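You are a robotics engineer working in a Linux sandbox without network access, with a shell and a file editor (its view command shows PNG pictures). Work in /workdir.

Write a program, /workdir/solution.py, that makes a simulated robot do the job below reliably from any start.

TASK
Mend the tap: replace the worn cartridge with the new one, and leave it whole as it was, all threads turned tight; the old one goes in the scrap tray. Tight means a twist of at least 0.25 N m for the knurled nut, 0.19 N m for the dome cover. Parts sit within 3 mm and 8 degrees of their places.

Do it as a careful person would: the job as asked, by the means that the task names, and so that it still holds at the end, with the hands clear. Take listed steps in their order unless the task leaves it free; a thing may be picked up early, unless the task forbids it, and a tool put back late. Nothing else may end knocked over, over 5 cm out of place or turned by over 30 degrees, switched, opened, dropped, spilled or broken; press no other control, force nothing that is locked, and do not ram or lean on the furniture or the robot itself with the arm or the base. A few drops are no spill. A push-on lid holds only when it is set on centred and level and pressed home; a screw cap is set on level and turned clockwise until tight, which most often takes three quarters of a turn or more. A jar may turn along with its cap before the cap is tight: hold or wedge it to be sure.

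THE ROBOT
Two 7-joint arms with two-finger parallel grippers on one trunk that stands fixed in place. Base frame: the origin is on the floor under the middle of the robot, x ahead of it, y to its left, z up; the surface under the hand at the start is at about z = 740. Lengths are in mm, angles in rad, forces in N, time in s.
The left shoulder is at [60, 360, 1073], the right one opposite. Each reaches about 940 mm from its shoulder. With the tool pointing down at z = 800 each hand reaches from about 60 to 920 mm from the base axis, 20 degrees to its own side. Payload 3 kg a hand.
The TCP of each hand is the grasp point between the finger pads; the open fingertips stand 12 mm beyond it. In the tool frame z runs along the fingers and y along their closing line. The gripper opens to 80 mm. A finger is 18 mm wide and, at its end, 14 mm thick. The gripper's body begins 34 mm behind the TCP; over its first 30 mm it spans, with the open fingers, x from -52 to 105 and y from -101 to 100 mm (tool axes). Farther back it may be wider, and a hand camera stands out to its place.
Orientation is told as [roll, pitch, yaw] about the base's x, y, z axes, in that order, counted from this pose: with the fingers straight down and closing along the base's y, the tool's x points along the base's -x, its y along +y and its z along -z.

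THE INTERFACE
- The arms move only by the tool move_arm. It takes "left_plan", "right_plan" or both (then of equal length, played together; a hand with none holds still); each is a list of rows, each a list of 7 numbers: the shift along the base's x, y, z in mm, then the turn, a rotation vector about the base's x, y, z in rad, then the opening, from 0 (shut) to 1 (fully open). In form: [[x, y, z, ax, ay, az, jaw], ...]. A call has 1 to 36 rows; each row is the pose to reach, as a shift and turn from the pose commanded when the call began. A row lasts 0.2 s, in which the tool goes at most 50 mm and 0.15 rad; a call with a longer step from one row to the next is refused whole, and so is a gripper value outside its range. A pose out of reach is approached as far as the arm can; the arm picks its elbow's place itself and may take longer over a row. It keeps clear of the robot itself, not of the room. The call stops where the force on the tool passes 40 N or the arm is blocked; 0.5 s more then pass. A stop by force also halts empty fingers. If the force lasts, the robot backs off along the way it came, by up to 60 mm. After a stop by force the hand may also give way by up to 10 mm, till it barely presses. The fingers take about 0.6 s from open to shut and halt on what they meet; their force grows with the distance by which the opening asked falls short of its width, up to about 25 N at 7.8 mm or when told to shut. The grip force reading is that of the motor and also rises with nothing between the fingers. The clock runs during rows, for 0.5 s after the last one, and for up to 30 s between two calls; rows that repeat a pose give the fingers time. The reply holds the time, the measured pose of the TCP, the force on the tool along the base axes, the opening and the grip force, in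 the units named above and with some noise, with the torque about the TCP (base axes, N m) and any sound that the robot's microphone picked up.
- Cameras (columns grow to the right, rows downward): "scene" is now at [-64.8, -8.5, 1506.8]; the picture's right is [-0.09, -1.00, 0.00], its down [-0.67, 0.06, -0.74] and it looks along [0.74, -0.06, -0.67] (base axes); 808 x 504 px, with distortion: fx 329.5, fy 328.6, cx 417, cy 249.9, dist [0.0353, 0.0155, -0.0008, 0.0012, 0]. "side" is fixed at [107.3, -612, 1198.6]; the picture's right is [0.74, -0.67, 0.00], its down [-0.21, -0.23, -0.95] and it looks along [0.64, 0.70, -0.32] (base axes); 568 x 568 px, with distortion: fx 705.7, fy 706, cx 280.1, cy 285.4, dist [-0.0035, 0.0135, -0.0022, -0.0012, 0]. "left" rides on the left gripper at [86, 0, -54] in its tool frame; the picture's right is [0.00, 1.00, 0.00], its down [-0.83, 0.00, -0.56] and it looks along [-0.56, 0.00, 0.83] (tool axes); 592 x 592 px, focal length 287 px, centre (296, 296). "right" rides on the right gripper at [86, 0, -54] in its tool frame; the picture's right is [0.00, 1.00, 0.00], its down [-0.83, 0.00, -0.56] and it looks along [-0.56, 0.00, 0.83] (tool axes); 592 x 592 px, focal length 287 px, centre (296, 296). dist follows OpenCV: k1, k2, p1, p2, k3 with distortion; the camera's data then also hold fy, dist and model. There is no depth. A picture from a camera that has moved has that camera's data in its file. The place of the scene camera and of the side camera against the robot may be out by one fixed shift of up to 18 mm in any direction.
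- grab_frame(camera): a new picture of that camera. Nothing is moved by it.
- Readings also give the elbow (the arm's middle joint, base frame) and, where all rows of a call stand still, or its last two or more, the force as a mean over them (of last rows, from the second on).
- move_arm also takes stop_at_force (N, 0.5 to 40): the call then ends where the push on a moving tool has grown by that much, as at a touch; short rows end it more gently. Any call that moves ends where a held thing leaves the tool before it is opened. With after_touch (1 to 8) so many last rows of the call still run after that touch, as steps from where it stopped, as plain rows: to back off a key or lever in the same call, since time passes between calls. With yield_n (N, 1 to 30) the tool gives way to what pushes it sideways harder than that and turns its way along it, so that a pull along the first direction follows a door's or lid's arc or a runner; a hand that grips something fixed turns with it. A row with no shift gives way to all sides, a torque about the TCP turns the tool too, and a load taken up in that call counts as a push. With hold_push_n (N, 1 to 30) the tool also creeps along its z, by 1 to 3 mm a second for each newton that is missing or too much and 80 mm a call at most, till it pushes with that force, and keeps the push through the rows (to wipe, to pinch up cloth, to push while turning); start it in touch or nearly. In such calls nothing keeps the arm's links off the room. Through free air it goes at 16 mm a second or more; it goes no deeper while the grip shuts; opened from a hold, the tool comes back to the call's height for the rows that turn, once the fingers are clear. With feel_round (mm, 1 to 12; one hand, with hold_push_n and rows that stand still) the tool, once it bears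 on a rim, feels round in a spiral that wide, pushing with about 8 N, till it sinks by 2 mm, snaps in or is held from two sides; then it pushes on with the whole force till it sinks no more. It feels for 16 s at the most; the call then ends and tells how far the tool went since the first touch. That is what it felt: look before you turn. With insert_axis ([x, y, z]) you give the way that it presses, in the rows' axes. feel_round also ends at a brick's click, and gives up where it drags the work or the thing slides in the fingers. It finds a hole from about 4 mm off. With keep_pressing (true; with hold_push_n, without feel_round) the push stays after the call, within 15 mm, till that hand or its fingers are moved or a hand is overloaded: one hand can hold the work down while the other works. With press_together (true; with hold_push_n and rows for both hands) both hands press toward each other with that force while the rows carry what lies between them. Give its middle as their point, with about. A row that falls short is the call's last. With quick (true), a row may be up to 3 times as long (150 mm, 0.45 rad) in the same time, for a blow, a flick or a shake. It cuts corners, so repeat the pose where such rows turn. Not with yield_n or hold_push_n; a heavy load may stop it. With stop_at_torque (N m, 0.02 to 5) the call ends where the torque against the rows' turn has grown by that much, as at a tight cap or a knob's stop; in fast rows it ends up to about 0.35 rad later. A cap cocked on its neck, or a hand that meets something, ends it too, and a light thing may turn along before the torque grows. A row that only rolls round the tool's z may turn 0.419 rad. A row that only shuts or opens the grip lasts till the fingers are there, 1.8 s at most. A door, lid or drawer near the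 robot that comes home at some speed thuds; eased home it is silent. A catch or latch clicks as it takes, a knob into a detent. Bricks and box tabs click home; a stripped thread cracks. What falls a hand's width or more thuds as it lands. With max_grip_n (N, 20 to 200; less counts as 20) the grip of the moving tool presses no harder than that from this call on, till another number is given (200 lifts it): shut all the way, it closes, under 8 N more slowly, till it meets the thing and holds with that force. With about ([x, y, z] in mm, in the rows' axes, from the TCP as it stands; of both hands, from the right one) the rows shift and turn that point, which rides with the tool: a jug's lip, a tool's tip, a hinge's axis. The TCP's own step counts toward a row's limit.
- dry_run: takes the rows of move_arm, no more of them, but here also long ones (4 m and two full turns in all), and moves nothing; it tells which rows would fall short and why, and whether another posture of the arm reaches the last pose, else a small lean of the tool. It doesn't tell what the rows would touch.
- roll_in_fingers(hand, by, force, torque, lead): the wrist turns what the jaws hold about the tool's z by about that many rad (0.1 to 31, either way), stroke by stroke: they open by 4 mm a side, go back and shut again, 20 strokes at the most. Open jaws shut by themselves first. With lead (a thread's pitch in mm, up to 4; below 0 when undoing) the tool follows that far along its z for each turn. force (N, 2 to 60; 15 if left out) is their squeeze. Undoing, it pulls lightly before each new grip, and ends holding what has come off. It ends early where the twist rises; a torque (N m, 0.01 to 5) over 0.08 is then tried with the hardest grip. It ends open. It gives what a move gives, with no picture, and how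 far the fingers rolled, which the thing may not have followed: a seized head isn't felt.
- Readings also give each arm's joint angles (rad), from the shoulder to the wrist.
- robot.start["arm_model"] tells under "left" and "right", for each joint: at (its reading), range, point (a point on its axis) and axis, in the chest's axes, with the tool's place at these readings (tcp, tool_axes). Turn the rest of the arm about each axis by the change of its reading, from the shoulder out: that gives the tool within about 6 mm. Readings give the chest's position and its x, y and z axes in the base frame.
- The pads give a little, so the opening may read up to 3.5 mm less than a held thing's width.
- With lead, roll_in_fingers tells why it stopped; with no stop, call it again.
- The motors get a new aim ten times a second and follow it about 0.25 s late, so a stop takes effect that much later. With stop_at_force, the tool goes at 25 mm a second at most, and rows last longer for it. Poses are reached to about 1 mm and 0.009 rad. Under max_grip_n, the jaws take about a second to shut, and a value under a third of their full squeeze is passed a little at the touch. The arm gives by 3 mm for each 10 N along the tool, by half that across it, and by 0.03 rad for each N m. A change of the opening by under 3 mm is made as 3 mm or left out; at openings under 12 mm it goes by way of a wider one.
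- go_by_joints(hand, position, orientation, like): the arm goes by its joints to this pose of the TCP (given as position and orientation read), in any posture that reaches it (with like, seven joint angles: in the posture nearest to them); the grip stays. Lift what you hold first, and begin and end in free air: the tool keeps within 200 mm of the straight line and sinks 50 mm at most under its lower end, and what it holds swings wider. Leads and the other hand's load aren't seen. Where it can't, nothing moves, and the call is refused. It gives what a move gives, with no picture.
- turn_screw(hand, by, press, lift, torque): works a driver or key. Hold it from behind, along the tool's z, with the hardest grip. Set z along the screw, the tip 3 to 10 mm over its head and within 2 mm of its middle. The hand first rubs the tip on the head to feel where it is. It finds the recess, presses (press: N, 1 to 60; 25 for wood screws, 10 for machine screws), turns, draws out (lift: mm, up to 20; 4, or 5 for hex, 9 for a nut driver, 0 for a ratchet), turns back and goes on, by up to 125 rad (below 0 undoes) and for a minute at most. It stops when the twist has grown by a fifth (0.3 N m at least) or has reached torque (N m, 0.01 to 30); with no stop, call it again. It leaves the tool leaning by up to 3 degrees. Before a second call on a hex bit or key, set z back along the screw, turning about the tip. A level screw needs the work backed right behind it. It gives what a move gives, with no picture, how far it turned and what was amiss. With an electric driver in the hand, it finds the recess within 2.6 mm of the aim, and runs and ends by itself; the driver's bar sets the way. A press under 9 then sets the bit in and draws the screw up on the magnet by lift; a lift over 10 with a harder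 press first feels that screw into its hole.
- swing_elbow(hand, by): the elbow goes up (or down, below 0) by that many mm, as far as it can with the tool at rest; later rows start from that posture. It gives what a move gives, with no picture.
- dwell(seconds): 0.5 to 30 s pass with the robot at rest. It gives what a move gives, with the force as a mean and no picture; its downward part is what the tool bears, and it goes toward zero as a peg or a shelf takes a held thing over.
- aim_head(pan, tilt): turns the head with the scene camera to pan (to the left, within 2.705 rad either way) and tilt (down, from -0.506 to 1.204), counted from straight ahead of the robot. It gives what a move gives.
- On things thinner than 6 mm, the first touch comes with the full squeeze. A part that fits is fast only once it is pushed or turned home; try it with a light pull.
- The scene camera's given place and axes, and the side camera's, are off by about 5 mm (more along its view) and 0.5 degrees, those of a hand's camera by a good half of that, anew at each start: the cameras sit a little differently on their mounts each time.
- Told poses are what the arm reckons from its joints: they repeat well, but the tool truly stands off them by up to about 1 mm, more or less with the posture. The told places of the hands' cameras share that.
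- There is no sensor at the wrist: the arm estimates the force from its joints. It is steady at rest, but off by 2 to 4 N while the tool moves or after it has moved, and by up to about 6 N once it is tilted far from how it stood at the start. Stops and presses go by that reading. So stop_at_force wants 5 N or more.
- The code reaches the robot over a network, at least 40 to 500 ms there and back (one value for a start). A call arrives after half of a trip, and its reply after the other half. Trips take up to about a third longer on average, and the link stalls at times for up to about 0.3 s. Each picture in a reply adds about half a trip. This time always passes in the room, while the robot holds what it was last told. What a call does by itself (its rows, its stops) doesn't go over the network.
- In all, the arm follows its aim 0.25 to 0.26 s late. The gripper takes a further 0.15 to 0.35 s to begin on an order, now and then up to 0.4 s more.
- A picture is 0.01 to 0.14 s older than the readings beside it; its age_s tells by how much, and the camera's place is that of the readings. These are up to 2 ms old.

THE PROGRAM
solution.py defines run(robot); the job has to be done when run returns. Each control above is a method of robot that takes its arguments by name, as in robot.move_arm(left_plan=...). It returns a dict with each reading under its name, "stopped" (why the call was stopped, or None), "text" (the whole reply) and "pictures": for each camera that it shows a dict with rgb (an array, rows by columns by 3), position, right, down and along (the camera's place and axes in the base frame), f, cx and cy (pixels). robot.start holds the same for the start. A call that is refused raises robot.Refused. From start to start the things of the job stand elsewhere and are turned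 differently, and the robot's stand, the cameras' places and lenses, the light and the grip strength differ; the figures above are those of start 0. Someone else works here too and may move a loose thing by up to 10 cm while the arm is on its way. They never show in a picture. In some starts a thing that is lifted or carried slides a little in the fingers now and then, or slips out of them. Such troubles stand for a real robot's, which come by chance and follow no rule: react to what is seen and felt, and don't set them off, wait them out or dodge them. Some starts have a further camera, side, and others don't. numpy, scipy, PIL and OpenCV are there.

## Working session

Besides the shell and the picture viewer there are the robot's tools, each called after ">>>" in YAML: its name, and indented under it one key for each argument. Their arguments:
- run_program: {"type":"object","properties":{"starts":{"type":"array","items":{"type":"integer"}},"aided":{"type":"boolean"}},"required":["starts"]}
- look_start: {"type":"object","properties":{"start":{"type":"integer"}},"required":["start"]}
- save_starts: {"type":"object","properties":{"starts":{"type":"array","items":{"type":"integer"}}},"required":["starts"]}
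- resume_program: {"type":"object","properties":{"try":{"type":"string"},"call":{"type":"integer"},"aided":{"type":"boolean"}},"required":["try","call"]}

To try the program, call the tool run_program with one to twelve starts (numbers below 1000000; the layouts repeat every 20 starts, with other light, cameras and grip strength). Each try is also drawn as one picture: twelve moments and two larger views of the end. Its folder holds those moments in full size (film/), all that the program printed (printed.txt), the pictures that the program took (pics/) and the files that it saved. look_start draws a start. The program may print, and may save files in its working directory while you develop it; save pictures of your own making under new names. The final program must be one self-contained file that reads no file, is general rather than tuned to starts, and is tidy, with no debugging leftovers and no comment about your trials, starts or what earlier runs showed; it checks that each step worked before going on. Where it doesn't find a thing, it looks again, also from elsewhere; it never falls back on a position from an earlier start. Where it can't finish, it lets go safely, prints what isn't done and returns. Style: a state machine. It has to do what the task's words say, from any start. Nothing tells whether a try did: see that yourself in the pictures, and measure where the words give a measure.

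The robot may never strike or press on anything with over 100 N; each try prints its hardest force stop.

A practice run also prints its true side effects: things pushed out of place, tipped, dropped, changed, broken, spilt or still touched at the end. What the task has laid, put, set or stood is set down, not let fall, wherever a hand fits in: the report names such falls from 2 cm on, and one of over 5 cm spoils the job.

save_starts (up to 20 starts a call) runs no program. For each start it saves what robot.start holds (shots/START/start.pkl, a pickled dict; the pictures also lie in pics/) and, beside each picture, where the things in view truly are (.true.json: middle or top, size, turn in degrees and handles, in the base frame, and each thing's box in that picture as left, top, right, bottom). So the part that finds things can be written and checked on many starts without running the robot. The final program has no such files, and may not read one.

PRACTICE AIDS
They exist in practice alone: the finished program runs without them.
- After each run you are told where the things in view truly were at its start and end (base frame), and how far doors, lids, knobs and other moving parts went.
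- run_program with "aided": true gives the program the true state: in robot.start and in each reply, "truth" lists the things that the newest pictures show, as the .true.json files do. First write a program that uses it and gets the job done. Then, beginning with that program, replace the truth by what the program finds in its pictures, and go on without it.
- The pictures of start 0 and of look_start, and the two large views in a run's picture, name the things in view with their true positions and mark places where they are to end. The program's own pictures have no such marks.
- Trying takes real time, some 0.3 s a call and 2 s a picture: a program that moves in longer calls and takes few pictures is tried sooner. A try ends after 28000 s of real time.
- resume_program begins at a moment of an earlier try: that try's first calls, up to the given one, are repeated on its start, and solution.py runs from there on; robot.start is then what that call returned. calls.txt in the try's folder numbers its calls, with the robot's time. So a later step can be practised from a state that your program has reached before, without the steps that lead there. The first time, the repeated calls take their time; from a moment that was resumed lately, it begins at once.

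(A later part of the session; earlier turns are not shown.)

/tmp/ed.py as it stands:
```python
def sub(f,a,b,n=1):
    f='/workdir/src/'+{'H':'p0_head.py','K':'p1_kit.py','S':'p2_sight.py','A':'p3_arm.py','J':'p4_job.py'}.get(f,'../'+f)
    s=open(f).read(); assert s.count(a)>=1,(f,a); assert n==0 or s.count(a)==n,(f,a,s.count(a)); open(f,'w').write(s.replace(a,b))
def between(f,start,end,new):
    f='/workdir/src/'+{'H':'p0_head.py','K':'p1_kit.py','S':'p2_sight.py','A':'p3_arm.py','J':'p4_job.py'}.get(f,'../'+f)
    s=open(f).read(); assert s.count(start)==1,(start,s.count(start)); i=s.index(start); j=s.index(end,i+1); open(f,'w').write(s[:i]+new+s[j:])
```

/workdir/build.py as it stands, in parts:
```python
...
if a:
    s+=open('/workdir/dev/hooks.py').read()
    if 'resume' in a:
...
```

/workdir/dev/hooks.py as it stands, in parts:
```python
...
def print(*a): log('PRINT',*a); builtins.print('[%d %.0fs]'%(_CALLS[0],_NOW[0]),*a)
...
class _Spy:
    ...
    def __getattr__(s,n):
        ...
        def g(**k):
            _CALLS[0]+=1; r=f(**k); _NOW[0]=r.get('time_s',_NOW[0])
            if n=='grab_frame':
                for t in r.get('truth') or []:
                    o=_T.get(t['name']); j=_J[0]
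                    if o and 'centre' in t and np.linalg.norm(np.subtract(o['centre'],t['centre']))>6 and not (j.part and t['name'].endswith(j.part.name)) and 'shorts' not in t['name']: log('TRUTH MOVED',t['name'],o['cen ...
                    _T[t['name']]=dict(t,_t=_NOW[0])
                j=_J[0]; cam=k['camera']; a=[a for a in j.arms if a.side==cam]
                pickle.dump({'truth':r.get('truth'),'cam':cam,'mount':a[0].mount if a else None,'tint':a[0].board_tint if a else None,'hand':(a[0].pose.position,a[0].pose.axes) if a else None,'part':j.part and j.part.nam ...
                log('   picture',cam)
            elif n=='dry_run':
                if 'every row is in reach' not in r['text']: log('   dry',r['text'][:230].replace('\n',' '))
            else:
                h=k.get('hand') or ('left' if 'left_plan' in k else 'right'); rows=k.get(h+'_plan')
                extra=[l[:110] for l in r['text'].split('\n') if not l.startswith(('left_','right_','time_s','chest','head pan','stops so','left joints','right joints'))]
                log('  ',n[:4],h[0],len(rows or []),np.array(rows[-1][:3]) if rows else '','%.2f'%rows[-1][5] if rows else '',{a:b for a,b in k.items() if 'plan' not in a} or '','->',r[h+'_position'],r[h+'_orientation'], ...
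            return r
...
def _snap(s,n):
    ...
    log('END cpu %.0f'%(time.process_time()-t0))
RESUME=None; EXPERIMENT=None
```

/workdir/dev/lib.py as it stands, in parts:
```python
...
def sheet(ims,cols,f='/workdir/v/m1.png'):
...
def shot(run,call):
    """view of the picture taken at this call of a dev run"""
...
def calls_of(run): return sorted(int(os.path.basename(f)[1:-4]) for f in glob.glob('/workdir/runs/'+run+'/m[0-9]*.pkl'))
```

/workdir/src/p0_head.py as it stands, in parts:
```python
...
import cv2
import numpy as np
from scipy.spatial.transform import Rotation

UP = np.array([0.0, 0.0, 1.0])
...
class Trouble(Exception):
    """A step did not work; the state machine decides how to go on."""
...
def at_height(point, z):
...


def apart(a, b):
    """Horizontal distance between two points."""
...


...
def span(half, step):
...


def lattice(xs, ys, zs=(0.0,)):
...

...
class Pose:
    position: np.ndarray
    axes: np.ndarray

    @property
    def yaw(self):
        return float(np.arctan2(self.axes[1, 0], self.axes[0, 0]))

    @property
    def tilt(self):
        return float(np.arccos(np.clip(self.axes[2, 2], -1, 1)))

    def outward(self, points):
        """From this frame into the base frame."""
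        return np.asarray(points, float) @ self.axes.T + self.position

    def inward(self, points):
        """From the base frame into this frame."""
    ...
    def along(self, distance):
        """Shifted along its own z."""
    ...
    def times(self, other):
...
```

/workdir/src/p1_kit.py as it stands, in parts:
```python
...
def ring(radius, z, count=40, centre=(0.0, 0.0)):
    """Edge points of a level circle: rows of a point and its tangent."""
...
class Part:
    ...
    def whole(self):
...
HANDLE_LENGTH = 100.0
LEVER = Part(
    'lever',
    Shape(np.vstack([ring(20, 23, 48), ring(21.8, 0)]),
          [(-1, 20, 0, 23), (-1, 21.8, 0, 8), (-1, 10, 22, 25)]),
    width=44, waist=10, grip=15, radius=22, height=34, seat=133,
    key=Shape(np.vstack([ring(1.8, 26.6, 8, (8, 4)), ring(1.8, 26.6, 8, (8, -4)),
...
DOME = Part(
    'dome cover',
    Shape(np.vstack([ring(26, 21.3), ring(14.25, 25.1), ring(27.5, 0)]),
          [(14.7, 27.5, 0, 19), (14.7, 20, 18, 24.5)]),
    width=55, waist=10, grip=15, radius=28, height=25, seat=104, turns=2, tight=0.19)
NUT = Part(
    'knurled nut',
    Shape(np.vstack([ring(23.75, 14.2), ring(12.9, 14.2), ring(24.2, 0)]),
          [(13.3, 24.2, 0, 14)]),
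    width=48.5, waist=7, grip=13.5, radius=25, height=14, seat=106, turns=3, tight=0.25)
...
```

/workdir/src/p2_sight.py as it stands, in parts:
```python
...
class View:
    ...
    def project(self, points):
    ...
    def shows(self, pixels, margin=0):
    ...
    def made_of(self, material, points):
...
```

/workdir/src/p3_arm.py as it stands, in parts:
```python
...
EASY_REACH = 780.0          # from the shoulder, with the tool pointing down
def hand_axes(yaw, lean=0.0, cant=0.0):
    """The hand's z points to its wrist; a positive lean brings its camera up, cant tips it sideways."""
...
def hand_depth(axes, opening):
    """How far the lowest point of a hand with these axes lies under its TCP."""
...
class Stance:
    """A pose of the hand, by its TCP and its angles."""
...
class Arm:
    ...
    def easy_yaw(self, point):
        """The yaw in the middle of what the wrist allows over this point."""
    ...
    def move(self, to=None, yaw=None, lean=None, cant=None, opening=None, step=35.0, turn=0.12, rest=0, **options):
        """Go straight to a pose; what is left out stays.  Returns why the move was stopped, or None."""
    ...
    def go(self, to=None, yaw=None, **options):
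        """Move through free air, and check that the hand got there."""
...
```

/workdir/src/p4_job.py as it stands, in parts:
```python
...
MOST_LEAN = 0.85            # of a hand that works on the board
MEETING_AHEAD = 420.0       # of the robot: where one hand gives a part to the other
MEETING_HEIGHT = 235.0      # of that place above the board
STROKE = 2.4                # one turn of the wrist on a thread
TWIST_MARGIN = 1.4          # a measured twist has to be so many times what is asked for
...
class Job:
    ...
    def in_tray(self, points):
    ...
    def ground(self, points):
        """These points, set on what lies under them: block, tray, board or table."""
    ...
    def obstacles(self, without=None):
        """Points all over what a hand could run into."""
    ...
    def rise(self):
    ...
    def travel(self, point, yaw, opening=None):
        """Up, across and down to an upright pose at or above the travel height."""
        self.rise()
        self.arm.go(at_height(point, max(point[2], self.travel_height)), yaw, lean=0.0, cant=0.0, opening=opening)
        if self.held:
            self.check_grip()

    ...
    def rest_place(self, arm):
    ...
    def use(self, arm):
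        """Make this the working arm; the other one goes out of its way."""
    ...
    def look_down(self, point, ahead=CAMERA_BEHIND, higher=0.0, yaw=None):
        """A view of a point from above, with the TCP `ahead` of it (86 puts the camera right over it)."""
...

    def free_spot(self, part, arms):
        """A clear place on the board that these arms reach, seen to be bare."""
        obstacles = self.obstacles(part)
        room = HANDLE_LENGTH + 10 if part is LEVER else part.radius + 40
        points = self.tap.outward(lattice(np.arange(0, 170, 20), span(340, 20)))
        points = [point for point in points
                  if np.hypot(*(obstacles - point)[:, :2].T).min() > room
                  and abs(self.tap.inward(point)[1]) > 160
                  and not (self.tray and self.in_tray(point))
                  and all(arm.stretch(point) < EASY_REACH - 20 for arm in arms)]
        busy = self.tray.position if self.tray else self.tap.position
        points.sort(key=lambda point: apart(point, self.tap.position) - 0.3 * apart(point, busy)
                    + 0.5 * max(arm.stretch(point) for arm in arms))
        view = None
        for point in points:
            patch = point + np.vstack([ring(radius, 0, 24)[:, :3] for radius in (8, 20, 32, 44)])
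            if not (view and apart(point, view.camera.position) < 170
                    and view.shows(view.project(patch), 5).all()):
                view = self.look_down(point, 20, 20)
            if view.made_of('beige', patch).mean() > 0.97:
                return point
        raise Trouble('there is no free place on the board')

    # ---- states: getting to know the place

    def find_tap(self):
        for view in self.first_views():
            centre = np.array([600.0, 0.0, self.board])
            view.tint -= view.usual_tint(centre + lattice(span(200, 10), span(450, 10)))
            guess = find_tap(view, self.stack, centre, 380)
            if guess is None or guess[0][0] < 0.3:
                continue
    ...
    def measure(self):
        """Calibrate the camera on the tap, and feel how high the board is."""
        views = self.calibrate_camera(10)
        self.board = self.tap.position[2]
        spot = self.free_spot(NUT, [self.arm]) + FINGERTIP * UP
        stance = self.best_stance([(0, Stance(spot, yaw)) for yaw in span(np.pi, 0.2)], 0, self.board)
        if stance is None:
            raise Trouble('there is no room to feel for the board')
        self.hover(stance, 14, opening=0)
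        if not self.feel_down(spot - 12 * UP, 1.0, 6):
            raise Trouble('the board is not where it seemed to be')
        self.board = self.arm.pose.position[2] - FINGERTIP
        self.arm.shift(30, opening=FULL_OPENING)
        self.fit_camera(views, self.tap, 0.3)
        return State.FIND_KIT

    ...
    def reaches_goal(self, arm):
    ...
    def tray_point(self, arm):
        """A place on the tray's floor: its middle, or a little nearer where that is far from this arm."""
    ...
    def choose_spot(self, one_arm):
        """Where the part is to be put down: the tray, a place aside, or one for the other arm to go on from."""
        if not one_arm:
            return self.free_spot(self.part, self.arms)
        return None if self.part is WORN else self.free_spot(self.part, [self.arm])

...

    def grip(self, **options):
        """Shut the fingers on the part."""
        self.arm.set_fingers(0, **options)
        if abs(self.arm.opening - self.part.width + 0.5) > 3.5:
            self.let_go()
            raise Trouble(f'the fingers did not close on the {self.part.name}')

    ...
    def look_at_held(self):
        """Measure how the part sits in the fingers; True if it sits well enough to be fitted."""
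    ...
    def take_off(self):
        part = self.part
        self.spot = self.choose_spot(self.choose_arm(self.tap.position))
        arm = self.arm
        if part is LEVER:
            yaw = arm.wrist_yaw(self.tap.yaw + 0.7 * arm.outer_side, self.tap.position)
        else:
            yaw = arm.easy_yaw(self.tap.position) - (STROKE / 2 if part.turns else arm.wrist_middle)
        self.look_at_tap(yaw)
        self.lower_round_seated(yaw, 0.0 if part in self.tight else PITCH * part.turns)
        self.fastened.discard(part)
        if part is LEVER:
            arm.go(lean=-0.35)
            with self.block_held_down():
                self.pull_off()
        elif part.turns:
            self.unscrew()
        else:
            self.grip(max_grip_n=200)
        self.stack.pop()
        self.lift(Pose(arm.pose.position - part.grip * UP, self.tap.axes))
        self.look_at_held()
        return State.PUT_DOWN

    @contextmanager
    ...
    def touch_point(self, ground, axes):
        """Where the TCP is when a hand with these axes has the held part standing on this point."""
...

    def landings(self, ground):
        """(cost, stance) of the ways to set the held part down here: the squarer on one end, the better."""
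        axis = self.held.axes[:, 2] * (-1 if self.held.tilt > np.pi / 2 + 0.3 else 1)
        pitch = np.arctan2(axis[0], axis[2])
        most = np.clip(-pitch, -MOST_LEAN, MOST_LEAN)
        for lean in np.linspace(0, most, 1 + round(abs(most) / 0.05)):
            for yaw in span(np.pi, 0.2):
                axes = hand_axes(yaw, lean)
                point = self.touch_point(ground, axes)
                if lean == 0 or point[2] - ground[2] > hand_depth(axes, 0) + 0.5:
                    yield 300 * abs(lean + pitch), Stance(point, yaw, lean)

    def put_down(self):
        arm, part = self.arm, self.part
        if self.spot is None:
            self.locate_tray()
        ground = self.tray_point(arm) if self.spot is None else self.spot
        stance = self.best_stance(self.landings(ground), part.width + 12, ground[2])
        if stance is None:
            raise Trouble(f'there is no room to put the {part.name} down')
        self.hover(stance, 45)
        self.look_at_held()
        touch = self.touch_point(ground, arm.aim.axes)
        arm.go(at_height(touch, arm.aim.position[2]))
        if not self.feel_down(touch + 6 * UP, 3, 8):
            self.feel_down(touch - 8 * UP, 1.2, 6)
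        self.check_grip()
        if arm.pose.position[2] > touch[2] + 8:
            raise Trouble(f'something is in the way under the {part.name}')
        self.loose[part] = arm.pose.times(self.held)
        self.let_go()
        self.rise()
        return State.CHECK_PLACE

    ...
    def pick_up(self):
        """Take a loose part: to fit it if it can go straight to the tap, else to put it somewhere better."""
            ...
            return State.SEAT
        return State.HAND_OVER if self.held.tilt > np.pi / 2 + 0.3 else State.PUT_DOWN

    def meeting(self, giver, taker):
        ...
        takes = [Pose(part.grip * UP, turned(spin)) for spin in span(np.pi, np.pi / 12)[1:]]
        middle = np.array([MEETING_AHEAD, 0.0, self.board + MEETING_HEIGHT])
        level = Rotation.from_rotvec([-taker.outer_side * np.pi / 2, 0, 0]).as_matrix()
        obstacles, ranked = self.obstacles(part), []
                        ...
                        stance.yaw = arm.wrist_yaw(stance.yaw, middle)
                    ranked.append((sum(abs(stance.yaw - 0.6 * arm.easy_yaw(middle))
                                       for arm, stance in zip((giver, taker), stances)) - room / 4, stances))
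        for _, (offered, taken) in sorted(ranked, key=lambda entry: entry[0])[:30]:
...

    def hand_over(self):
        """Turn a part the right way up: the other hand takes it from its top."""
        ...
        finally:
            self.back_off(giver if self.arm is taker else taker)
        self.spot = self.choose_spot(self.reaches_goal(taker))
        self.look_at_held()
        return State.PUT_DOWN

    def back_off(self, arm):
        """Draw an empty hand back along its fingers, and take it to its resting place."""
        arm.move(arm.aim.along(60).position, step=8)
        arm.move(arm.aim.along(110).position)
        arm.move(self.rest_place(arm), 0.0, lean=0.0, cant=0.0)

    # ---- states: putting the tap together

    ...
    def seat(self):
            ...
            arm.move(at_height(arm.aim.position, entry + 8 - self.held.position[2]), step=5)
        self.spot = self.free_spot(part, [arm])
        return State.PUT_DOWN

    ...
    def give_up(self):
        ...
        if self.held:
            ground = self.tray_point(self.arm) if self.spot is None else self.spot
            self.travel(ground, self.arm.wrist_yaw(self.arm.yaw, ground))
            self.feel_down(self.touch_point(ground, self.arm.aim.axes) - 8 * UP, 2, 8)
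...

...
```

View /workdir/runs/022_start5/film.png

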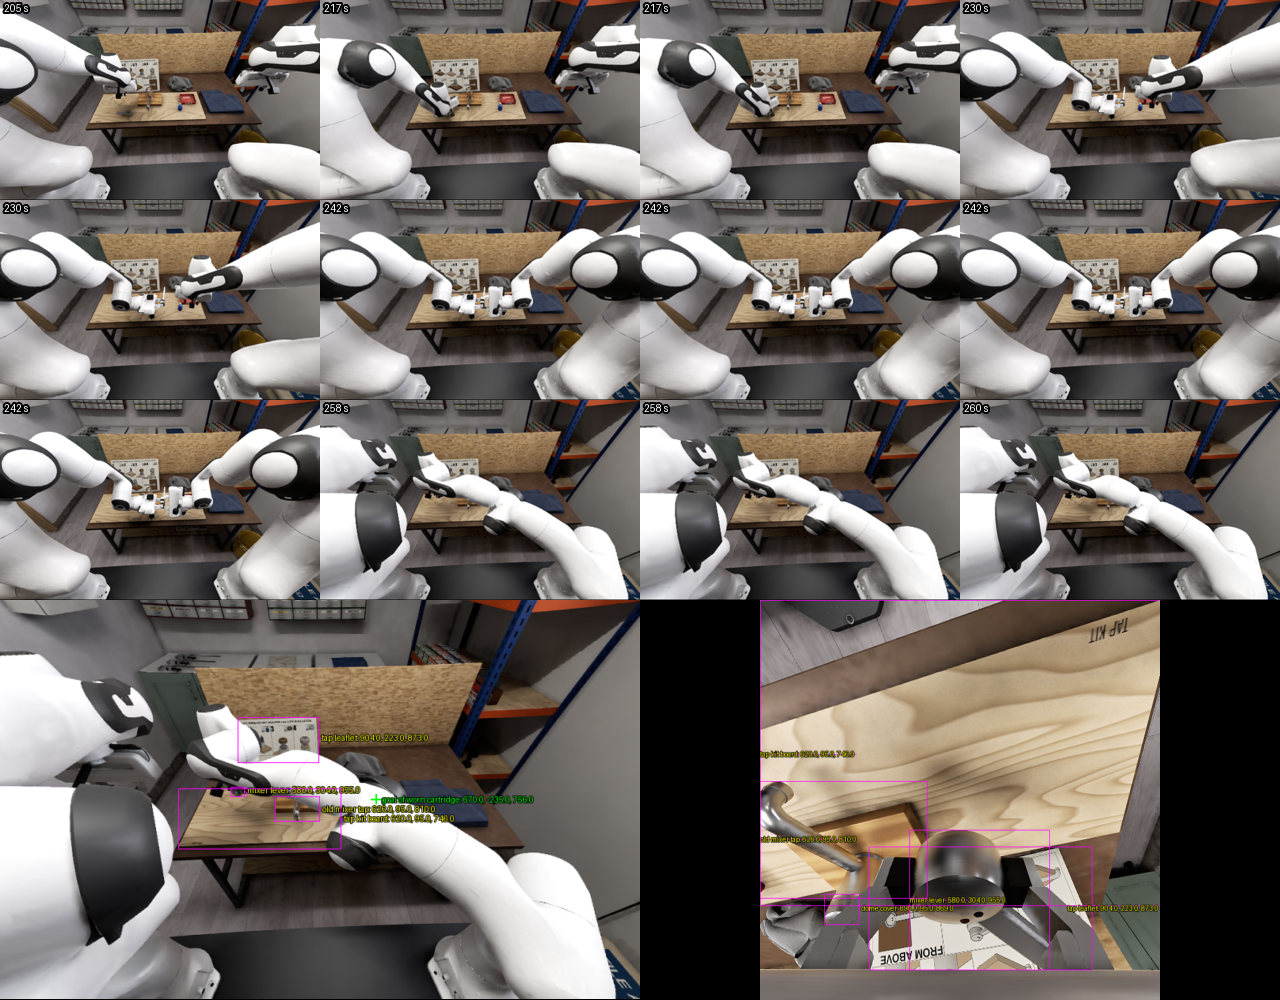

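```bash
cd /workdir && python - <<'E'
exec(open('/tmp/ed.py').read())
sub('H','''import numpy as np
''','''import numpy as np
from scipy.spatial import cKDTree
''')
between('J','    def free_spot(','    # ---- states: getting to know','''    def free_spots(self, arms):
        """Places for the part on the board that these arms reach, the best first."""
        taken = cKDTree(self.obstacles(self.part)[:, :2])
        busy = self.tray.position if self.tray else self.tap.position
        wanted = HANDLE_LENGTH + 10 if self.part is LEVER else 68
        ranked = []
        for place in lattice(np.arange(0, 190, 20), span(380, 20)):
            point = self.tap.outward(place)
            room, stretch = taken.query(point[:2])[0], max(arm.stretch(point) for arm in arms)
            if room > 58 and stretch < EASY_REACH - 20 and not (self.tray and self.in_tray(point)):
                ranked.append((apart(point, self.tap.position) - 0.3 * apart(point, busy) + 0.5 * stretch
                               + 8 * max(0, wanted - room) + 150 * (abs(place[1]) < 170)
                               + 2 * max(0, place[0] - 160), point))
        return [point for _, point in sorted(ranked, key=lambda entry: entry[0])]

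    def free_spot(self, arms):
        """The best of those places that is seen to be bare."""
        view = None
        for point in self.free_spots(arms):
            patch = point + np.vstack([ring(radius, 0, 24)[:, :3] for radius in (8, 20, 32, 44)])
            if not (view and apart(point, view.camera.position) < 170
                    and view.shows(view.project(patch), 5).all()):
                view = self.look_down(point, 20, 20)
            if view.made_of('beige', patch).mean() > 0.97:
                return point
        raise Trouble('there is no free place on the board')

''')
sub('J','self.free_spot(NUT, [self.arm])','self.free_spot([self.arm])')
sub('J','self.free_spot(self.part, self.arms)','self.free_spot(self.arms)')
sub('J','self.free_spot(self.part, [self.arm])','self.free_spot([self.arm])',2)
sub('J','self.free_spot(part, [arm])','self.free_spot([arm])')
sub('J','''        self.rise()
        self.arm.go(at_height(point, max(''','''        self.rise()
        if np.hypot(self.arm.lean, self.arm.cant) > 0.5:
            self.arm.go(lean=0.0, cant=0.0)
        self.arm.go(at_height(point, max(''')
between('J','    def landings(','    def put_down(','''    def landings(self, ground):
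        """(cost, stance) of the ways to set the held part down here: the squarer on one end, the better."""
        axis = self.held.axes[:, 2] * (-1 if self.holds_foot else 1)
        pitch = np.arctan2(axis[0], axis[2])
        most = np.clip(-pitch, -MOST_LEAN, MOST_LEAN)
        taken, load = cKDTree(self.obstacles(self.part)[:, :2]), self.held.outward(self.part.whole.cloud)
        for lean in np.linspace(0, most, 1 + round(abs(most) / 0.05)):
            for yaw in span(np.pi, 0.2):
                axes = hand_axes(yaw, lean)
                point = self.touch_point(ground, axes)
                room = taken.query(Pose(point, axes).outward(load)[:, :2])[0].min()
                if room > 10 and (lean == 0 or point[2] - ground[2] > hand_depth(axes, 0) + 0.5):
                    yield 300 * abs(lean + pitch) - min(room, 50), Stance(point, yaw, lean)

''')
sub('J','''    def grip(self, **options):''','''    @property
    def holds_foot(self):
        """Whether the held part is the wrong way round in the hand."""
        return self.held.tilt > np.pi / 2 + 0.3

    def grip(self, **options):''')
sub('J','State.HAND_OVER if self.held.tilt > np.pi / 2 + 0.3 else','State.HAND_OVER if self.holds_foot else')
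sub('J','''        middle = np.array([MEETING_AHEAD, 0.0, self.board + MEETING_HEIGHT])
''','''        middle = min(self.tap.outward(MEETING_PLACES), key=lambda point: abs(point[1]))
''')
between('J','MEETING_AHEAD =','STROKE = 2.4','''MEETING_PLACES = lattice((130,), (-120, 120), (235,))       # for two hands, in the tap's frame
''')
sub('J','''        self.spot = self.choose_spot(self.reaches_goal(taker))
        self.look_at_held()
''','''        self.look_at_held()
        self.spot = self.choose_spot(self.reaches_goal(taker))
''')
sub('J','''            ground = self.tray_point(self.arm) if self.spot is None else self.spot
            self.travel(ground''','''            ground = next(iter(self.free_spots([self.arm])), self.ground(self.foot))
            self.travel(ground''')
E
grep -n "STATE PICK_UP new" runs/019_start6/log.txt
cat > dev/x4.py <<'E'
def _exp(job,first):
    job.tight=set()
    for part in (DOME,NUT):
        job.part=part; job.astray=False; st=job.pick_up(); print(st)
        flip=Pose(part.height*UP,np.diag([1,-1,-1.]))
        job.held=job.held.times(flip)
        f=Job.look_at_held; Job.look_at_held=lambda s: False
        print(job.hand_over()); job.put_down(); Job.look_at_held=f
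        p=job.loose[part].position
        job.look_down(p); job.look_down(p,20,yaw=job.arm.yaw+1.1); job.look_down(p,20,yaw=job.arm.yaw-2.2); job.look_down(p+[0,80,0],0,40)
    job.use(job.arms[0])
    for part in (DOME,NUT):
        p=job.loose[part].position; job.look_down(p)
    _snap(job,'CHOOSE')
EXPERIMENT=_exp
E
python build.py dev resume runs/019_start6 $(grep "STATE PICK_UP new" runs/019_start6/log.txt | awk '{print $1}') exp dev/x4.py
```

```text
262: 235  335.8 STATE PICK_UP new cartridge left
1911 lines
```

>>> resume_program:
  try: "019_start6"
  call: 235
  aided: true

```text
start 6: the program ran to its end; ended at 469 s after 96 calls; force stops 0; side effects: mt nut is still touched; picture: runs/023_start6/film.png
truly, at the start (base frame, mm): new cartridge middle [434.0, 36.0, 788.0], turned -102.0 degrees; dome cover middle [590.0, 245.0, 869.0], turned -90.0 degrees; mixer lever middle [551.0, 245.0, 902.0], turned -90.0 degrees; scrap top [570.0, 43.0, 756.0], turned -46.0 degrees; old mixer tap middle [526.0, 245.0, 810.0], turned -90.0 degrees; scrap tray middle [570.0, 43.0, 766.0], turned -46.0 degrees; tap kit board middle [520.0, 245.0, 746.0], turned -90.0 degrees
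truly, at the end (base frame, mm): new cartridge middle [434.0, 36.0, 788.0], turned -102.0 degrees; knurled nut middle [462.0, 118.0, 987.0], turned -179.0 degrees; dome cover middle [429.0, -55.0, 764.0], turned -7.0 degrees; mixer lever middle [475.0, 414.0, 769.0], turned 39.0 degrees; scrap tray middle [570.0, 43.0, 766.0], turned -46.0 degrees; old mixer tap middle [527.0, 245.0, 810.0], turned -90.0 degrees; tap kit board middle [520.0, 245.0, 746.0], turned -90.0 degrees; grey work shorts middle [799.0, -29.0, 773.0], its own corners (two of the hem, then the upper outer ends) [[753.0, -19.0, 741.0], [762.0, -148.0, 741.0], [866.0, -147.0, 746.0], [892.0, 1.0, 742.0]], the middle of its top edge [819.0, -105.0, 741.0], 18% lying open
[247 349s] State.SEAT
[265 388s] State.PUT_DOWN
[300 431s] State.SEAT
[331 468s] le "solution.py", line 1889, in run
    if EXPERIMENT: first=EXPERIMENT(job,first)
                         ~~~~~~~~~~^^^^^^^^^^^
  File "solution.py", line 1903, in _exp
    print(job.hand_over()); job.put_down(); Job.look_at_held=f
          ~~~~~~~~~~~~~^^
  File "solution.py", line 1845, in g
    r=f(s,*a,**k)
  File "solution.py", line 1605, in hand_over
    self.spot = self.choose_spot(self.reaches_goal(taker))
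                ~~~~~~~~~~~~~~~~^^^^^^^^^^^^^^^^^^^^^^^^^^
  File "solution.py", line 1275, in choose_spot
    return self.free_spot(self.arms)
           ~~~~~~~~~~~~~~^^^^^^^^^^^
  File "solution.py", line 1845, in g
    r=f(s,*a,**k)
  File "solution.py", line 1158, in free_spot
    view = self.look_down(point, 20, 20)
  File "solution.py", line 1037, in look_down
    raise Trouble('no place to look from is in reach')
<run_path>.Trouble: no place to look from is in reach
```

```bash
cd /workdir && cut -c1-300 runs/023_start6/log.txt | tail -75 | head -62
```

```text
 280  407.9    move r 10 [-30.6 -72.8   0. ] 1.10  -> [414.7, -43.4, 952.3] [-0.002, 0.0, 2.501] F [0.9, 0.2, -1.1] Mz 0.17 op 67.0 0.1 
 281  407.9    picture right
 283  412.6    move r 19 [35.1 -6.1  0. ] -2.20  -> [449.9, -50.5, 952.7] [0.002, 0.0, 0.298] F [-0.5, -0.4, 0.4] Mz 0.08 op 67.0 0.0 
 284  412.6    picture right
 286  414.0    move r 3 [-19.1  74.1  40. ] 0.00  -> [431.0, 24.2, 992.4] [0.0, 0.0, 0.302] F [0.2, -1.7, 0.9] Mz 0.02 op 67.0 0.0 
 287  414.0    picture right
 287  414.0 STATE PICK_UP knurled nut right
 288  417.8    move r 15 [ -30.7 -510.6  100. ] -0.30  -> [399.6, -487.2, 1092.8] [0.007, 0.0, 0.004] F [-0.2, -0.5, 0.3] Mz 0.05 op 67.0 0.1 
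 290  419.9    move l 7 [ 178.8   37.5 -140. ] -0.00  -> [578.0, 524.0, 953.5] [-0.002, -0.004, -0.002] F [-0.8, 1.0, 0.3] Mz 0.07 op 67.0 0.0 
 291  419.9    picture left
 291  419.9 LOCATE knurled nut [492.4 523.8 752.9] yaw 0.0 tilt 0.0 ERR [ 2.4 -0.2  0.9] -110.0 truetilt 0
 292  419.9 STANCE (array([492.4, 523.8, 766.4]), np.float64(0.8), 0.0, 0.0)
 293  422.6    move l 7 [-86.4   0.3   0. ] 0.80  -> [491.4, 524.7, 952.4] [-0.002, -0.011, 0.802] F [-0.6, 1.3, 1.3] Mz 0.0 op 67.0 0.1 
 294  424.6    move l 7 [   0.     0.  -164.8] 0.00  -> [492.1, 524.5, 788.3] [-0.002, -0.007, 0.801] F [0.6, 1.6, 0.9] Mz 0.01 op 67.0 0.0 
 295  424.6    picture left
 296  425.5    move l 1 [-0.4 -0.1  0. ] 0.00  -> [491.1, 524.5, 788.0] [0.0, -0.005, 0.801] F [0.4, 1.9, 1.1] Mz 0.01 op 67.0 0.0 
 297  427.3    move l 6 [  0.    0.  -21.7] 0.00 {'stop_at_force': 10} -> [491.4, 524.6, 766.2] [0.0, -0.007, 0.801] F [0.4, 1.8, 1.1] Mz 0.1 op 67.0 0.0 
 298  429.4    move l 2 [0. 0. 0.] 0.00 {'max_grip_n': 200} -> [491.4, 524.5, 766.4] [0.0, -0.007, 0.801] F [0.5, 1.6, 1.0] Mz 0.1 op 48.0 33.9 
 299  430.6    move l 3 [ 0.  0. 12.] 0.00 {'stop_at_force': 11} -> [490.9, 524.0, 778.4] [0.0, -0.007, 0.801] F [-0.2, 1.2, -1.2] Mz -0.04 op 48.0 34.0 
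 300  430.6    picture left
 300  430.6 HELD knurled nut True [-0.1 -0.8  0.2] tilt 0.6 | [491.3 523.3 765.1] yaw -0.0 tilt 0.2 ERR [ 1.3 -0.7  1.1] -110.0 truetilt 0
 300  430.6 PRINT State.SEAT
 300  430.6 STATE HAND_OVER knurled nut left
 301  432.8    move l 7 [  0.    0.  174.5] 0.00  -> [490.7, 524.1, 952.7] [0.0, -0.005, 0.801] F [1.3, 1.2, -1.3] Mz 0.04 op 48.0 33.9 
 304  436.5    move l 13 [ -29.4 -400.4   34.5] -1.56  -> [461.5, 123.2, 987.4] [0.002, -0.003, -0.764] F [-0.3, 1.9, -0.2] Mz 0.04 op 48.0 34.2 
 305  440.9    move l 19 [0. 0. 0.] -0.00  -> [461.5, 123.6, 987.5] [-1.581, -0.773, 0.021] F [-1.6, 3.5, 2.5] Mz 0.25 op 48.0 33.8 
 306  445.5    move r 20 [  61.9  426.6 -105. ] 2.36  -> [461.6, -59.3, 987.5] [0.002, 0.002, 2.36] F [-0.1, -0.8, 0.2] Mz 0.19 op 63.9 0.1 
 307  449.9    move r 19 [0. 0. 0.] 0.00  -> [462.5, -60.2, 988.1] [-1.571, -0.784, -3.142] F [-1.3, -1.3, 2.3] Mz -0.1 op 63.9 0.0 
 308  451.9    move r 7 [  0. 125.   0.] 0.00  -> [462.0, 65.1, 988.0] [-1.571, -0.784, -3.14] F [-0.4, -1.6, 1.5] Mz -0.09 op 63.9 0.1 
 309  454.8    move r 12 [ 0. 45.  0.] 0.00 {'stop_at_force': 10} -> [462.2, 110.2, 988.1] [-1.571, -0.784, -3.14] F [-0.9, -1.4, 2.1] Mz -0.14 op 63.9 0.0 
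 310  456.4    move r 2 [0. 0. 0.] 0.00 {'max_grip_n': 200} -> [461.1, 110.1, 987.8] [-1.565, -0.785, 3.14] F [-1.8, -1.4, 2.1] Mz 0.05 op 48.0 33.5 
 311  458.4    move l 2 [0. 0. 0.] 0.00  -> [462.3, 123.9, 988.8] [-1.58, -0.773, 0.019] F [-0.7, 1.9, 2.7] Mz 0.13 op 60.1 0.1 
 312  460.6    move l 8 [-0.5 60.  -0.4] 0.00  -> [461.4, 183.6, 986.8] [-1.58, -0.773, 0.019] F [-1.7, 1.6, 1.8] Mz 0.3 op 60.1 0.1 
 313  462.0    move l 4 [ -0.9 110.   -0.6] 0.00  -> [460.2, 294.5, 986.3] [-1.578, -0.773, 0.019] F [-0.5, 0.6, 2.0] Mz 0.22 op 60.1 0.1 
 314  467.6    move l 25 [-61.2 192.6 106.5] 0.59  -> [399.1, 486.6, 1093.0] [0.003, -0.003, 0.002] F [1.3, 1.4, -0.1] Mz 0.06 op 60.1 0.1 
 315  467.6    dry right hand would fall short: row 3, 4, 5 (row 3: joint 1 at its end (1 is at the shoulder); short by 9.0 mm and 0.227 rad; another posture of the arm reaches the last pose)
 316  467.6    dry right hand would fall short: row 3, 4, 5 (row 3: joint 1 at its end (1 is at the shoulder); short by 10.0 mm and 0.227 rad; another posture of the arm reaches the last pose)
 317  467.6    dry right hand would fall short: row 3, 4, 5 (row 3: joint 1 at its end (1 is at the shoulder); short by 9.0 mm and 0.192 rad; another posture of the arm reaches the last pose)
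 318  467.6    dry right hand would fall short: row 2, 3, 4, 5 (row 2: joint 1 at its end (1 is at the shoulder); short by 15.0 mm and 0.401 rad; another posture of the arm reaches the last pose)
 319  467.6    dry right hand would fall short: row 3, 4, 5 (row 3: joint 1 at its end (1 is at the shoulder); short by 8.0 mm and 0.192 rad; another posture of the arm reaches the last pose)
 320  467.6    dry right hand would fall short: row 2, 3, 4, 5, 6 (row 2: joint 1, 6 at its end (1 is at the shoulder); short by 6.0 mm and 0.157 rad; another posture of the arm reaches the last pose)
 321  467.6    dry right hand would fall short: row 4, 5, 6 (row 4: joint 1 at its end (1 is at the shoulder); short by 8.0 mm and 0.227 rad; another posture of the arm reaches the last pose)
 322  467.6    dry right hand would fall short: row 2, 3, 4, 5, 6 (row 2: joint 1, 6 at its end (1 is at the shoulder); short by 10.0 mm and 0.297 rad; another posture of the arm reaches the last pose)
 323  467.6    dry right hand would fall short: row 4, 5, 6 (row 4: joint 1 at its end (1 is at the shoulder); short by 9.0 mm and 0.262 rad; another posture of the arm reaches the last pose)
 324  467.6    dry right hand would fall short: row 4, 5, 6 (row 4: joint 1 at its end (1 is at the shoulder); short by 11.0 mm and 0.419 rad; another posture of the arm reaches the last pose)
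 325  467.6    dry right hand would fall short: row 1, 2, 3, 4, 5, 6 (row 1: joint 6 at its end (1 is at the shoulder); short by 4.0 mm and 0.14 rad; another posture of the arm reaches the last pose)
 326  467.6    dry right hand would fall short: row 1, 2, 3, 4, 5, 6 (row 1: joint 2, 7 at its end (1 is at the shoulder); short by 12.0 mm and 0.559 rad; another posture of the arm reaches the last pose)
 327  467.6    dry right hand would fall short: row 3, 4, 5, 6 (row 3: joint 1 at its end (1 is at the shoulder); short by 2.0 mm and 0.105 rad; another posture of the arm reaches the last pose)
 328  467.6    dry right hand would fall short: row 1, 2, 3, 4, 5, 6, 7 (row 1: joint 2 at its end (1 is at the shoulder); short by 8.0 mm and 0.506 rad; another posture of the arm reaches the last pose)
 329  467.6    dry right hand would fall short: row 1, 2, 3, 4, 5, 6, 7 (row 1: joint 2, 7 at its end (1 is at the shoulder); short by 8.0 mm and 0.541 rad; another posture of the arm reaches the last pose)
 330  467.6    dry right hand would fall short: row 1, 2, 3, 4, 5, 6, 7 (row 1: joint 2 at its end (1 is at the shoulder); short by 7.0 mm and 0.628 rad; another posture of the arm reaches the last pose)
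 331  467.6    dry right hand would fall short: row 1, 2, 3, 4, 5, 6, 7, 8 (row 1: joint 2 at its end (1 is at the shoulder); short by 5.0 mm and 0.541 rad; another posture of the arm reaches the last pose)
 331  467.6 PRINT le "solution.py", line 1889, in run
    if EXPERIMENT: first=EXPERIMENT(job,first)
                         ~~~~~~~~~~^^^^^^^^^^^
  File "solution.py", line 1903, in _exp
    print(job.hand_over()); job.put_down(); Job.look_at_held=f
          ~~~~~~~~~~~~~^^
  File "solution.py", line 1845, in g
    r=f(s,*a,**k)
  File "solution.py", line 1605, in hand_over
    self.spot = self.choose_spot(self.reaches_goal(taker))
```

```bash
cd /workdir && python - <<'E'
exec(open('/tmp/ed.py').read())
sub('J','''                    ranked.append((sum(abs(stance.yaw - 0.6 * arm.easy_yaw(middle))
                                       for arm, stance in zip((giver, taker), stances)) - room / 4, stances))''','''                    ranked.append((sum((stance.yaw + 0.4 * arm.outer_side) ** 2
                                       for arm, stance in zip((giver, taker), stances)) - room / 3, stances))''')
sub('J','''            self.back_off(giver if self.arm is taker else taker)
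        self.look_at_held()
''','''            self.back_off(giver if self.arm is taker else taker)
            self.arm.go(lean=0.0, cant=0.0)
        self.look_at_held()
''')
sub('J','''        arm.move(arm.aim.along(110).position)
        arm.move(self.rest_place(arm), 0.0, lean=0.0, cant=0.0)
''','''        arm.move(arm.aim.along(110).position)
        arm.move(lean=0.0, cant=0.0)
        arm.move(self.rest_place(arm), 0.0)
''')
sub('dev/hooks.py',"r[h+'_grasp_force'],extra or '')","r[h+'_grasp_force'],extra or '',*(['J',np.array(r[h+'_joint angles'])] if JOINTS else []))")
sub('dev/hooks.py',"RESUME=None; EXPERIMENT=None","RESUME=None; EXPERIMENT=None; JOINTS=False")
E
echo "JOINTS=True" >> dev/x4.py
python build.py dev resume runs/019_start6 235 exp dev/x4.py
```

```text
1914 lines
```

>>> resume_program:
  try: "019_start6"
  call: 235
  aided: true

```text
start 6: the program ran to its end; ended at 516 s after 119 calls; force stops 0; side effects: none; picture: runs/024_start6/film.png
truly, at the start (base frame, mm): new cartridge middle [434.0, 36.0, 788.0], turned -102.0 degrees; dome cover middle [590.0, 245.0, 869.0], turned -90.0 degrees; mixer lever middle [551.0, 245.0, 902.0], turned -90.0 degrees; scrap top [570.0, 43.0, 756.0], turned -46.0 degrees; old mixer tap middle [526.0, 245.0, 810.0], turned -90.0 degrees; scrap tray middle [570.0, 43.0, 766.0], turned -46.0 degrees; tap kit board middle [520.0, 245.0, 746.0], turned -90.0 degrees
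truly, at the end (base frame, mm): new cartridge middle [434.0, 36.0, 788.0], turned -102.0 degrees; knurled nut middle [434.0, 144.0, 759.0], turned -8.0 degrees; dome cover middle [431.0, -55.0, 764.0], turned -7.0 degrees; mixer lever middle [475.0, 414.0, 769.0], turned 39.0 degrees; worn cartridge middle [568.0, 45.0, 792.0], turned -112.0 degrees; scrap top [570.0, 43.0, 756.0], turned -46.0 degrees; old mixer tap middle [527.0, 245.0, 810.0], turned -90.0 degrees; scrap tray middle [570.0, 43.0, 766.0], turned -46.0 degrees; tap kit board middle [520.0, 245.0, 746.0], turned -90.0 degrees; grey work shorts middle [799.0, -29.0, 773.0], its own corners (two of the hem, then the upper outer ends) [[753.0, -19.0, 741.0], [762.0, -148.0, 741.0], [866.0, -147.0, 746.0], [892.0, 1.0, 742.0]], the middle of its top edge [819.0, -105.0, 741.0], 18% lying open; folded work shorts middle [552.0, -386.0, 764.0], turned -89.0 degrees; folded work shorts middle [534.0, -400.0, 748.0], turned -91.0 degrees; tap leaflet middle [818.0, 376.0, 873.0], turned -92.0 degrees
[247 349s] State.SEAT
[267 389s] State.PUT_DOWN
[304 433s] State.SEAT
[325 478s] State.PUT_DOWN
```

```bash
cd /workdir && grep " move " runs/024_start6/log.txt | sed 's/F \[.*J /J /; s/{.*}//' | cut -c1-170 | sed -n '9,32p;46,66p'; cat > /tmp/t1.py <<'E'
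exec(open('/workdir/dev/lib.py').read())
ims=[]
cs=calls_of('024_start6'); print(cs)
for c in cs:
    v=shot('024_start6',c)
    for nm,P,lo,hi in (('dome',[431,-55,765],275,295),('nut',[434,144,760],335,400),('dome',[431,-55,765],350,352)):
        if lo<=c<=hi:
            im=cv2.resize(v.rgb,None,fx=3,fy=3,interpolation=cv2.INTER_CUBIC); u=((v.project(np.array(P,float))+.5)*3).astype(int); h=130
            im=cv2.copyMakeBorder(im,h,h,h,h,0)[u[1]:u[1]+2*h,u[0]:u[0]+2*h].copy()
            if im.shape[:2]==(260,260): cv2.putText(im,'%d %s'%(c,nm),(3,12),0,0.4,(255,255,0),1); ims.append(im)
sheet(ims,4)
E
python /tmp/t1.py
```

```text
 251  354.5    move l 10 [-109.9 -311.3   35.8] 0.52  -> [460.7, 113.8, 988.4] [0.005, -0.002, 0.121] J [ 0.2 -0.1  0.4  2.4  0.1  0.8  0.6]
 252  358.1    move l 15 [0. 0. 0.] -0.00  -> [461.1, 114.6, 989.1] [-1.573, 0.124, 0.005] J [ 0.2  0.1 -0.1  2.6  1.7  1.5 -1. ]
 253  361.3    move r 13 [  61.9  425.1 -104.1] 1.31  -> [461.6, -60.3, 987.1] [0.0, 0.005, 1.314] J [ 0.8 -0.  -0.2  2.3 -0.   0.8 -0.7]
 254  365.2    move r 16 [0. 0. 0.] -0.00  -> [461.6, -61.6, 987.9] [1.553, -1.313, 0.012] J [ 0.8  0.2 -0.6  2.5  1.8  1.5 -2.4]
 255  367.2    move r 7 [  0. 125.   0.] 0.00  -> [461.3, 64.2, 987.6] [1.587, -1.313, -0.016] J [ 0.9  0.3 -0.4  2.4  2.1  1.4 -2.4]
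 256  370.2    move r 12 [ 0. 45.  0.] 0.00  -> [461.1, 109.1, 987.6] [1.587, -1.313, -0.016] J [ 0.9  0.3 -0.3  2.3  2.2  1.3 -2.4]
 257  372.1    move r 2 [0. 0. 0.] 0.00  -> [460.9, 109.3, 987.8] [1.587, -1.313, -0.014] J [ 0.9  0.3 -0.3  2.3  2.2  1.3 -2.4]
 258  373.5    move l 2 [0. 0. 0.] 0.00  -> [461.9, 114.8, 988.9] [-1.569, 0.124, -0.002] J [ 0.2  0.1 -0.1  2.6  1.7  1.5 -1. ]
 259  375.6    move l 8 [-0.  60.  -0.1] 0.00  -> [461.3, 174.4, 989.2] [-1.569, 0.124, 0.0] J [ 0.1  0.1 -0.1  2.6  1.5  1.6 -1. ]
 260  377.0    move l 4 [ -0.1 110.   -0.1] 0.00  -> [461.3, 283.9, 988.7] [-1.569, 0.124, 0.0] J [-0.1  0.2 -0.3  2.5  1.3  1.8 -1. ]
 261  380.6    move l 15 [0. 0. 0.] 0.00  -> [461.3, 284.7, 988.5] [0.002, 0.002, 0.12] J [-0.1 -0.3  0.3  2.6  0.1  0.8  0.2]
 262  382.8    move l 7 [-61.5 202.3 104.4] -0.12  -> [399.0, 486.7, 1093.1] [0.002, -0.002, 0.004] J [-0.2 -0.6 -0.1  2.6 -0.1  1.2 -0.3]
 263  386.7    move r 16 [0. 0. 0.] 0.00  -> [461.5, 109.0, 987.1] [0.002, 0.003, 1.306] J [ 1.4  0.3 -0.6  1.9  0.2  1.  -0.6]
 265  388.4    move r 5 [ -25.5 -145.6  -15. ] 0.00  -> [434.8, -36.4, 971.9] [0.002, 0.002, 1.306] J [ 1.4 -0.  -0.7  2.4 -0.   0.8 -0.6]
 266  389.2    move r 1 [ 1.6 -0.1  1. ] 0.00  -> [437.9, -36.8, 973.5] [-0.005, -0.002, 1.314] J [ 1.4 -0.  -0.7  2.4 -0.   0.8 -0.6]
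 269  390.3    move r 1 [ -5.7 -19.9 -20. ] 0.09  -> [431.9, -56.6, 953.1] [-0.003, 0.0, 1.402] J [ 1.4 -0.  -0.7  2.4 -0.   0.7 -0.7]
 270  392.1    move r 6 [   0.     0.  -139.1] 0.00  -> [432.4, -57.6, 813.4] [-0.003, 0.0, 1.402] J [ 1.3  0.4 -0.5  2.4  0.5  0.4 -1.1]
 271  392.9    move r 1 [-1.6  1.2  0.4] -0.00  -> [430.0, -55.6, 815.2] [-0.004, 0.0, 1.403] J [ 1.3  0.4 -0.5  2.4  0.5  0.4 -1. ]
 272  393.7    move r 1 [0. 0. 0.] 0.00  -> [430.1, -55.7, 815.1] [-0.004, 0.0, 1.403] J [ 1.3  0.4 -0.5  2.4  0.5  0.4 -1. ]
 273  394.4    move r 1 [ 0.7 -0.7 -1.3] -0.00  -> [430.7, -56.0, 813.3] [0.005, 0.004, 1.403] J [ 1.3  0.4 -0.5  2.4  0.5  0.4 -1. ]
 274  397.6    move r 13 [  0.   0. -39.] 0.00  -> [431.4, -56.3, 774.6] [0.005, 0.002, 1.402] J [ 1.2  0.5 -0.4  2.4  0.6  0.4 -1.1]
 275  399.9    move r 12 [  0.   0. -14.] 0.00  -> [430.7, -55.7, 768.2] [0.005, 0.002, 1.403] J [ 1.2  0.5 -0.4  2.4  0.6  0.3 -1.1]
 276  400.8    move r 2 [ 0.   0.  -2.5] 0.00  -> [430.7, -55.6, 768.1] [-0.002, -0.002, 1.402] J [ 1.2  0.5 -0.4  2.4  0.6  0.3 -1.1]
 277  401.6    move r 1 [0.  0.  2.5] 0.00  -> [430.7, -55.7, 768.1] [-0.002, -0.002, 1.402] J [ 1.2  0.5 -0.4  2.4  0.6  0.3 -1.1]
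 303  432.8    move l 3 [ 0.  0. 12.] 0.00  -> [492.1, 523.6, 777.8] [0.002, -0.004, 0.796] J [-0.2  0.4 -0.1  2.5  0.1  0.3  0.3]
 305  435.0    move l 7 [  0.    0.  174.4] 0.00  -> [491.7, 524.1, 952.8] [0.002, -0.004, 0.796] J [-0.2 -0.1 -0.2  2.5 -0.   0.7  0.5]
 308  439.6    move l 18 [ -29.2 -400.8   35.3] -2.09  -> [462.4, 122.7, 987.4] [0.002, -0.002, -1.297] J [ 0.4 -0.1  0.1  2.5  0.   0.8 -0.8]
 309  443.6    move l 17 [0. 0. 0.] -0.00  -> [462.3, 123.7, 988.5] [-1.593, -1.3, 0.03] J [ 0.4  0.1 -0.3  2.6  1.7  1.6 -2.4]
 310  447.5    move r 13 [  61.9  426.6 -105. ] -0.26  -> [462.3, -61.1, 988.3] [0.002, -0.002, -0.263] J [ 1.1 -0.  -0.4  2.3 -0.   0.8  0.9]
 311  449.1    move r 1 [-0.4  1.7 -0.4] 0.00  -> [461.8, -57.9, 987.1] [0.002, -0.002, -0.263] J [ 1.1 -0.  -0.4  2.3 -0.   0.8  0.9]
 312  452.9    move r 16 [0. 0. 0.] 0.00  -> [462.5, -58.2, 988.2] [1.568, 0.266, -0.005] J [ 1.1  0.2 -0.9  2.5  1.9  1.6 -0.8]
 313  454.9    move r 7 [  0. 125.   0.] 0.00  -> [461.4, 67.3, 987.3] [1.569, 0.267, -0.004] J [ 1.2  0.3 -0.7  2.4  2.2  1.5 -0.8]
 314  455.6    move r 1 [ 0.5 -1.7  0.6] 0.00  -> [462.5, 65.4, 988.0] [1.569, 0.26, 0.002] J [ 1.2  0.3 -0.7  2.4  2.1  1.5 -0.8]
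 315  458.6    move r 12 [ 0. 45.  0.] 0.00  -> [462.5, 109.9, 987.8] [1.569, 0.26, 0.002] J [ 1.3  0.4 -0.7  2.3  2.2  1.4 -0.7]
 316  460.7    move r 2 [0. 0. 0.] 0.00  -> [462.2, 110.0, 987.3] [1.565, 0.262, 0.002] J [ 1.3  0.4 -0.7  2.3  2.2  1.4 -0.7]
 317  462.7    move l 2 [0. 0. 0.] 0.00  -> [462.9, 123.6, 989.3] [-1.593, -1.301, 0.029] J [ 0.4  0.1 -0.3  2.6  1.7  1.6 -2.4]
 318  464.9    move l 8 [-0.3 60.  -0.3] 0.00  -> [462.2, 183.0, 987.8] [-1.592, -1.301, 0.029] J [ 0.3  0.1 -0.4  2.6  1.5  1.7 -2.4]
 319  466.3    move l 4 [ -0.5 110.   -0.5] 0.00  -> [461.5, 293.4, 986.9] [-1.588, -1.3, 0.026] J [ 0.1  0.2 -0.5  2.5  1.3  1.8 -2.4]
 320  470.3    move l 17 [0. 0. 0.] 0.00  -> [461.8, 293.9, 987.1] [0.004, -0.004, -1.293] J [ 0.1 -0.3  0.1  2.6  0.   0.8 -1.2]
 321  473.1    move l 11 [-62.  193.2 105.4] 1.29  -> [399.9, 486.4, 1092.5] [-0.004, 0.0, -0.004] J [-0.3 -0.6 -0.   2.6 -0.   1.2 -0.3]
 322  476.9    move r 16 [0. 0. 0.] -0.00  -> [462.6, 109.7, 987.8] [-0.005, 0.0, -0.265] J [ 1.7  0.5 -1.   1.9  0.5  1.   0.8]
 324  477.8    move r 1 [-10.6  28.4 -15. ] 0.00  -> [452.0, 138.1, 972.5] [-0.003, 0.002, -0.265] J [ 1.7  0.5 -0.9  1.8  0.5  1.   0.9]
 327  480.9    move r 11 [-18.3   5.5 -20. ] 1.26  -> [433.8, 144.4, 953.0] [-0.003, 0.005, 1.003] J [ 1.6  0.5 -0.7  1.9  0.4  0.9 -0.3]
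 328  482.9    move r 6 [   0.    0. -140.] 0.00  -> [433.2, 143.5, 812.8] [-0.002, 0.005, 1.002] J [ 1.4  0.7 -0.5  1.9  0.5  0.7 -0.4]
 329  483.7    move r 1 [0. 0. 0.] 0.00  -> [433.1, 143.6, 813.1] [-0.002, 0.005, 1.002] J [ 1.4  0.7 -0.5  1.9  0.5  0.7 -0.4]
[238, 242, 247, 267, 282, 285, 288, 291, 295, 299, 304, 325, 338, 341, 344, 347, 351, 354]
```

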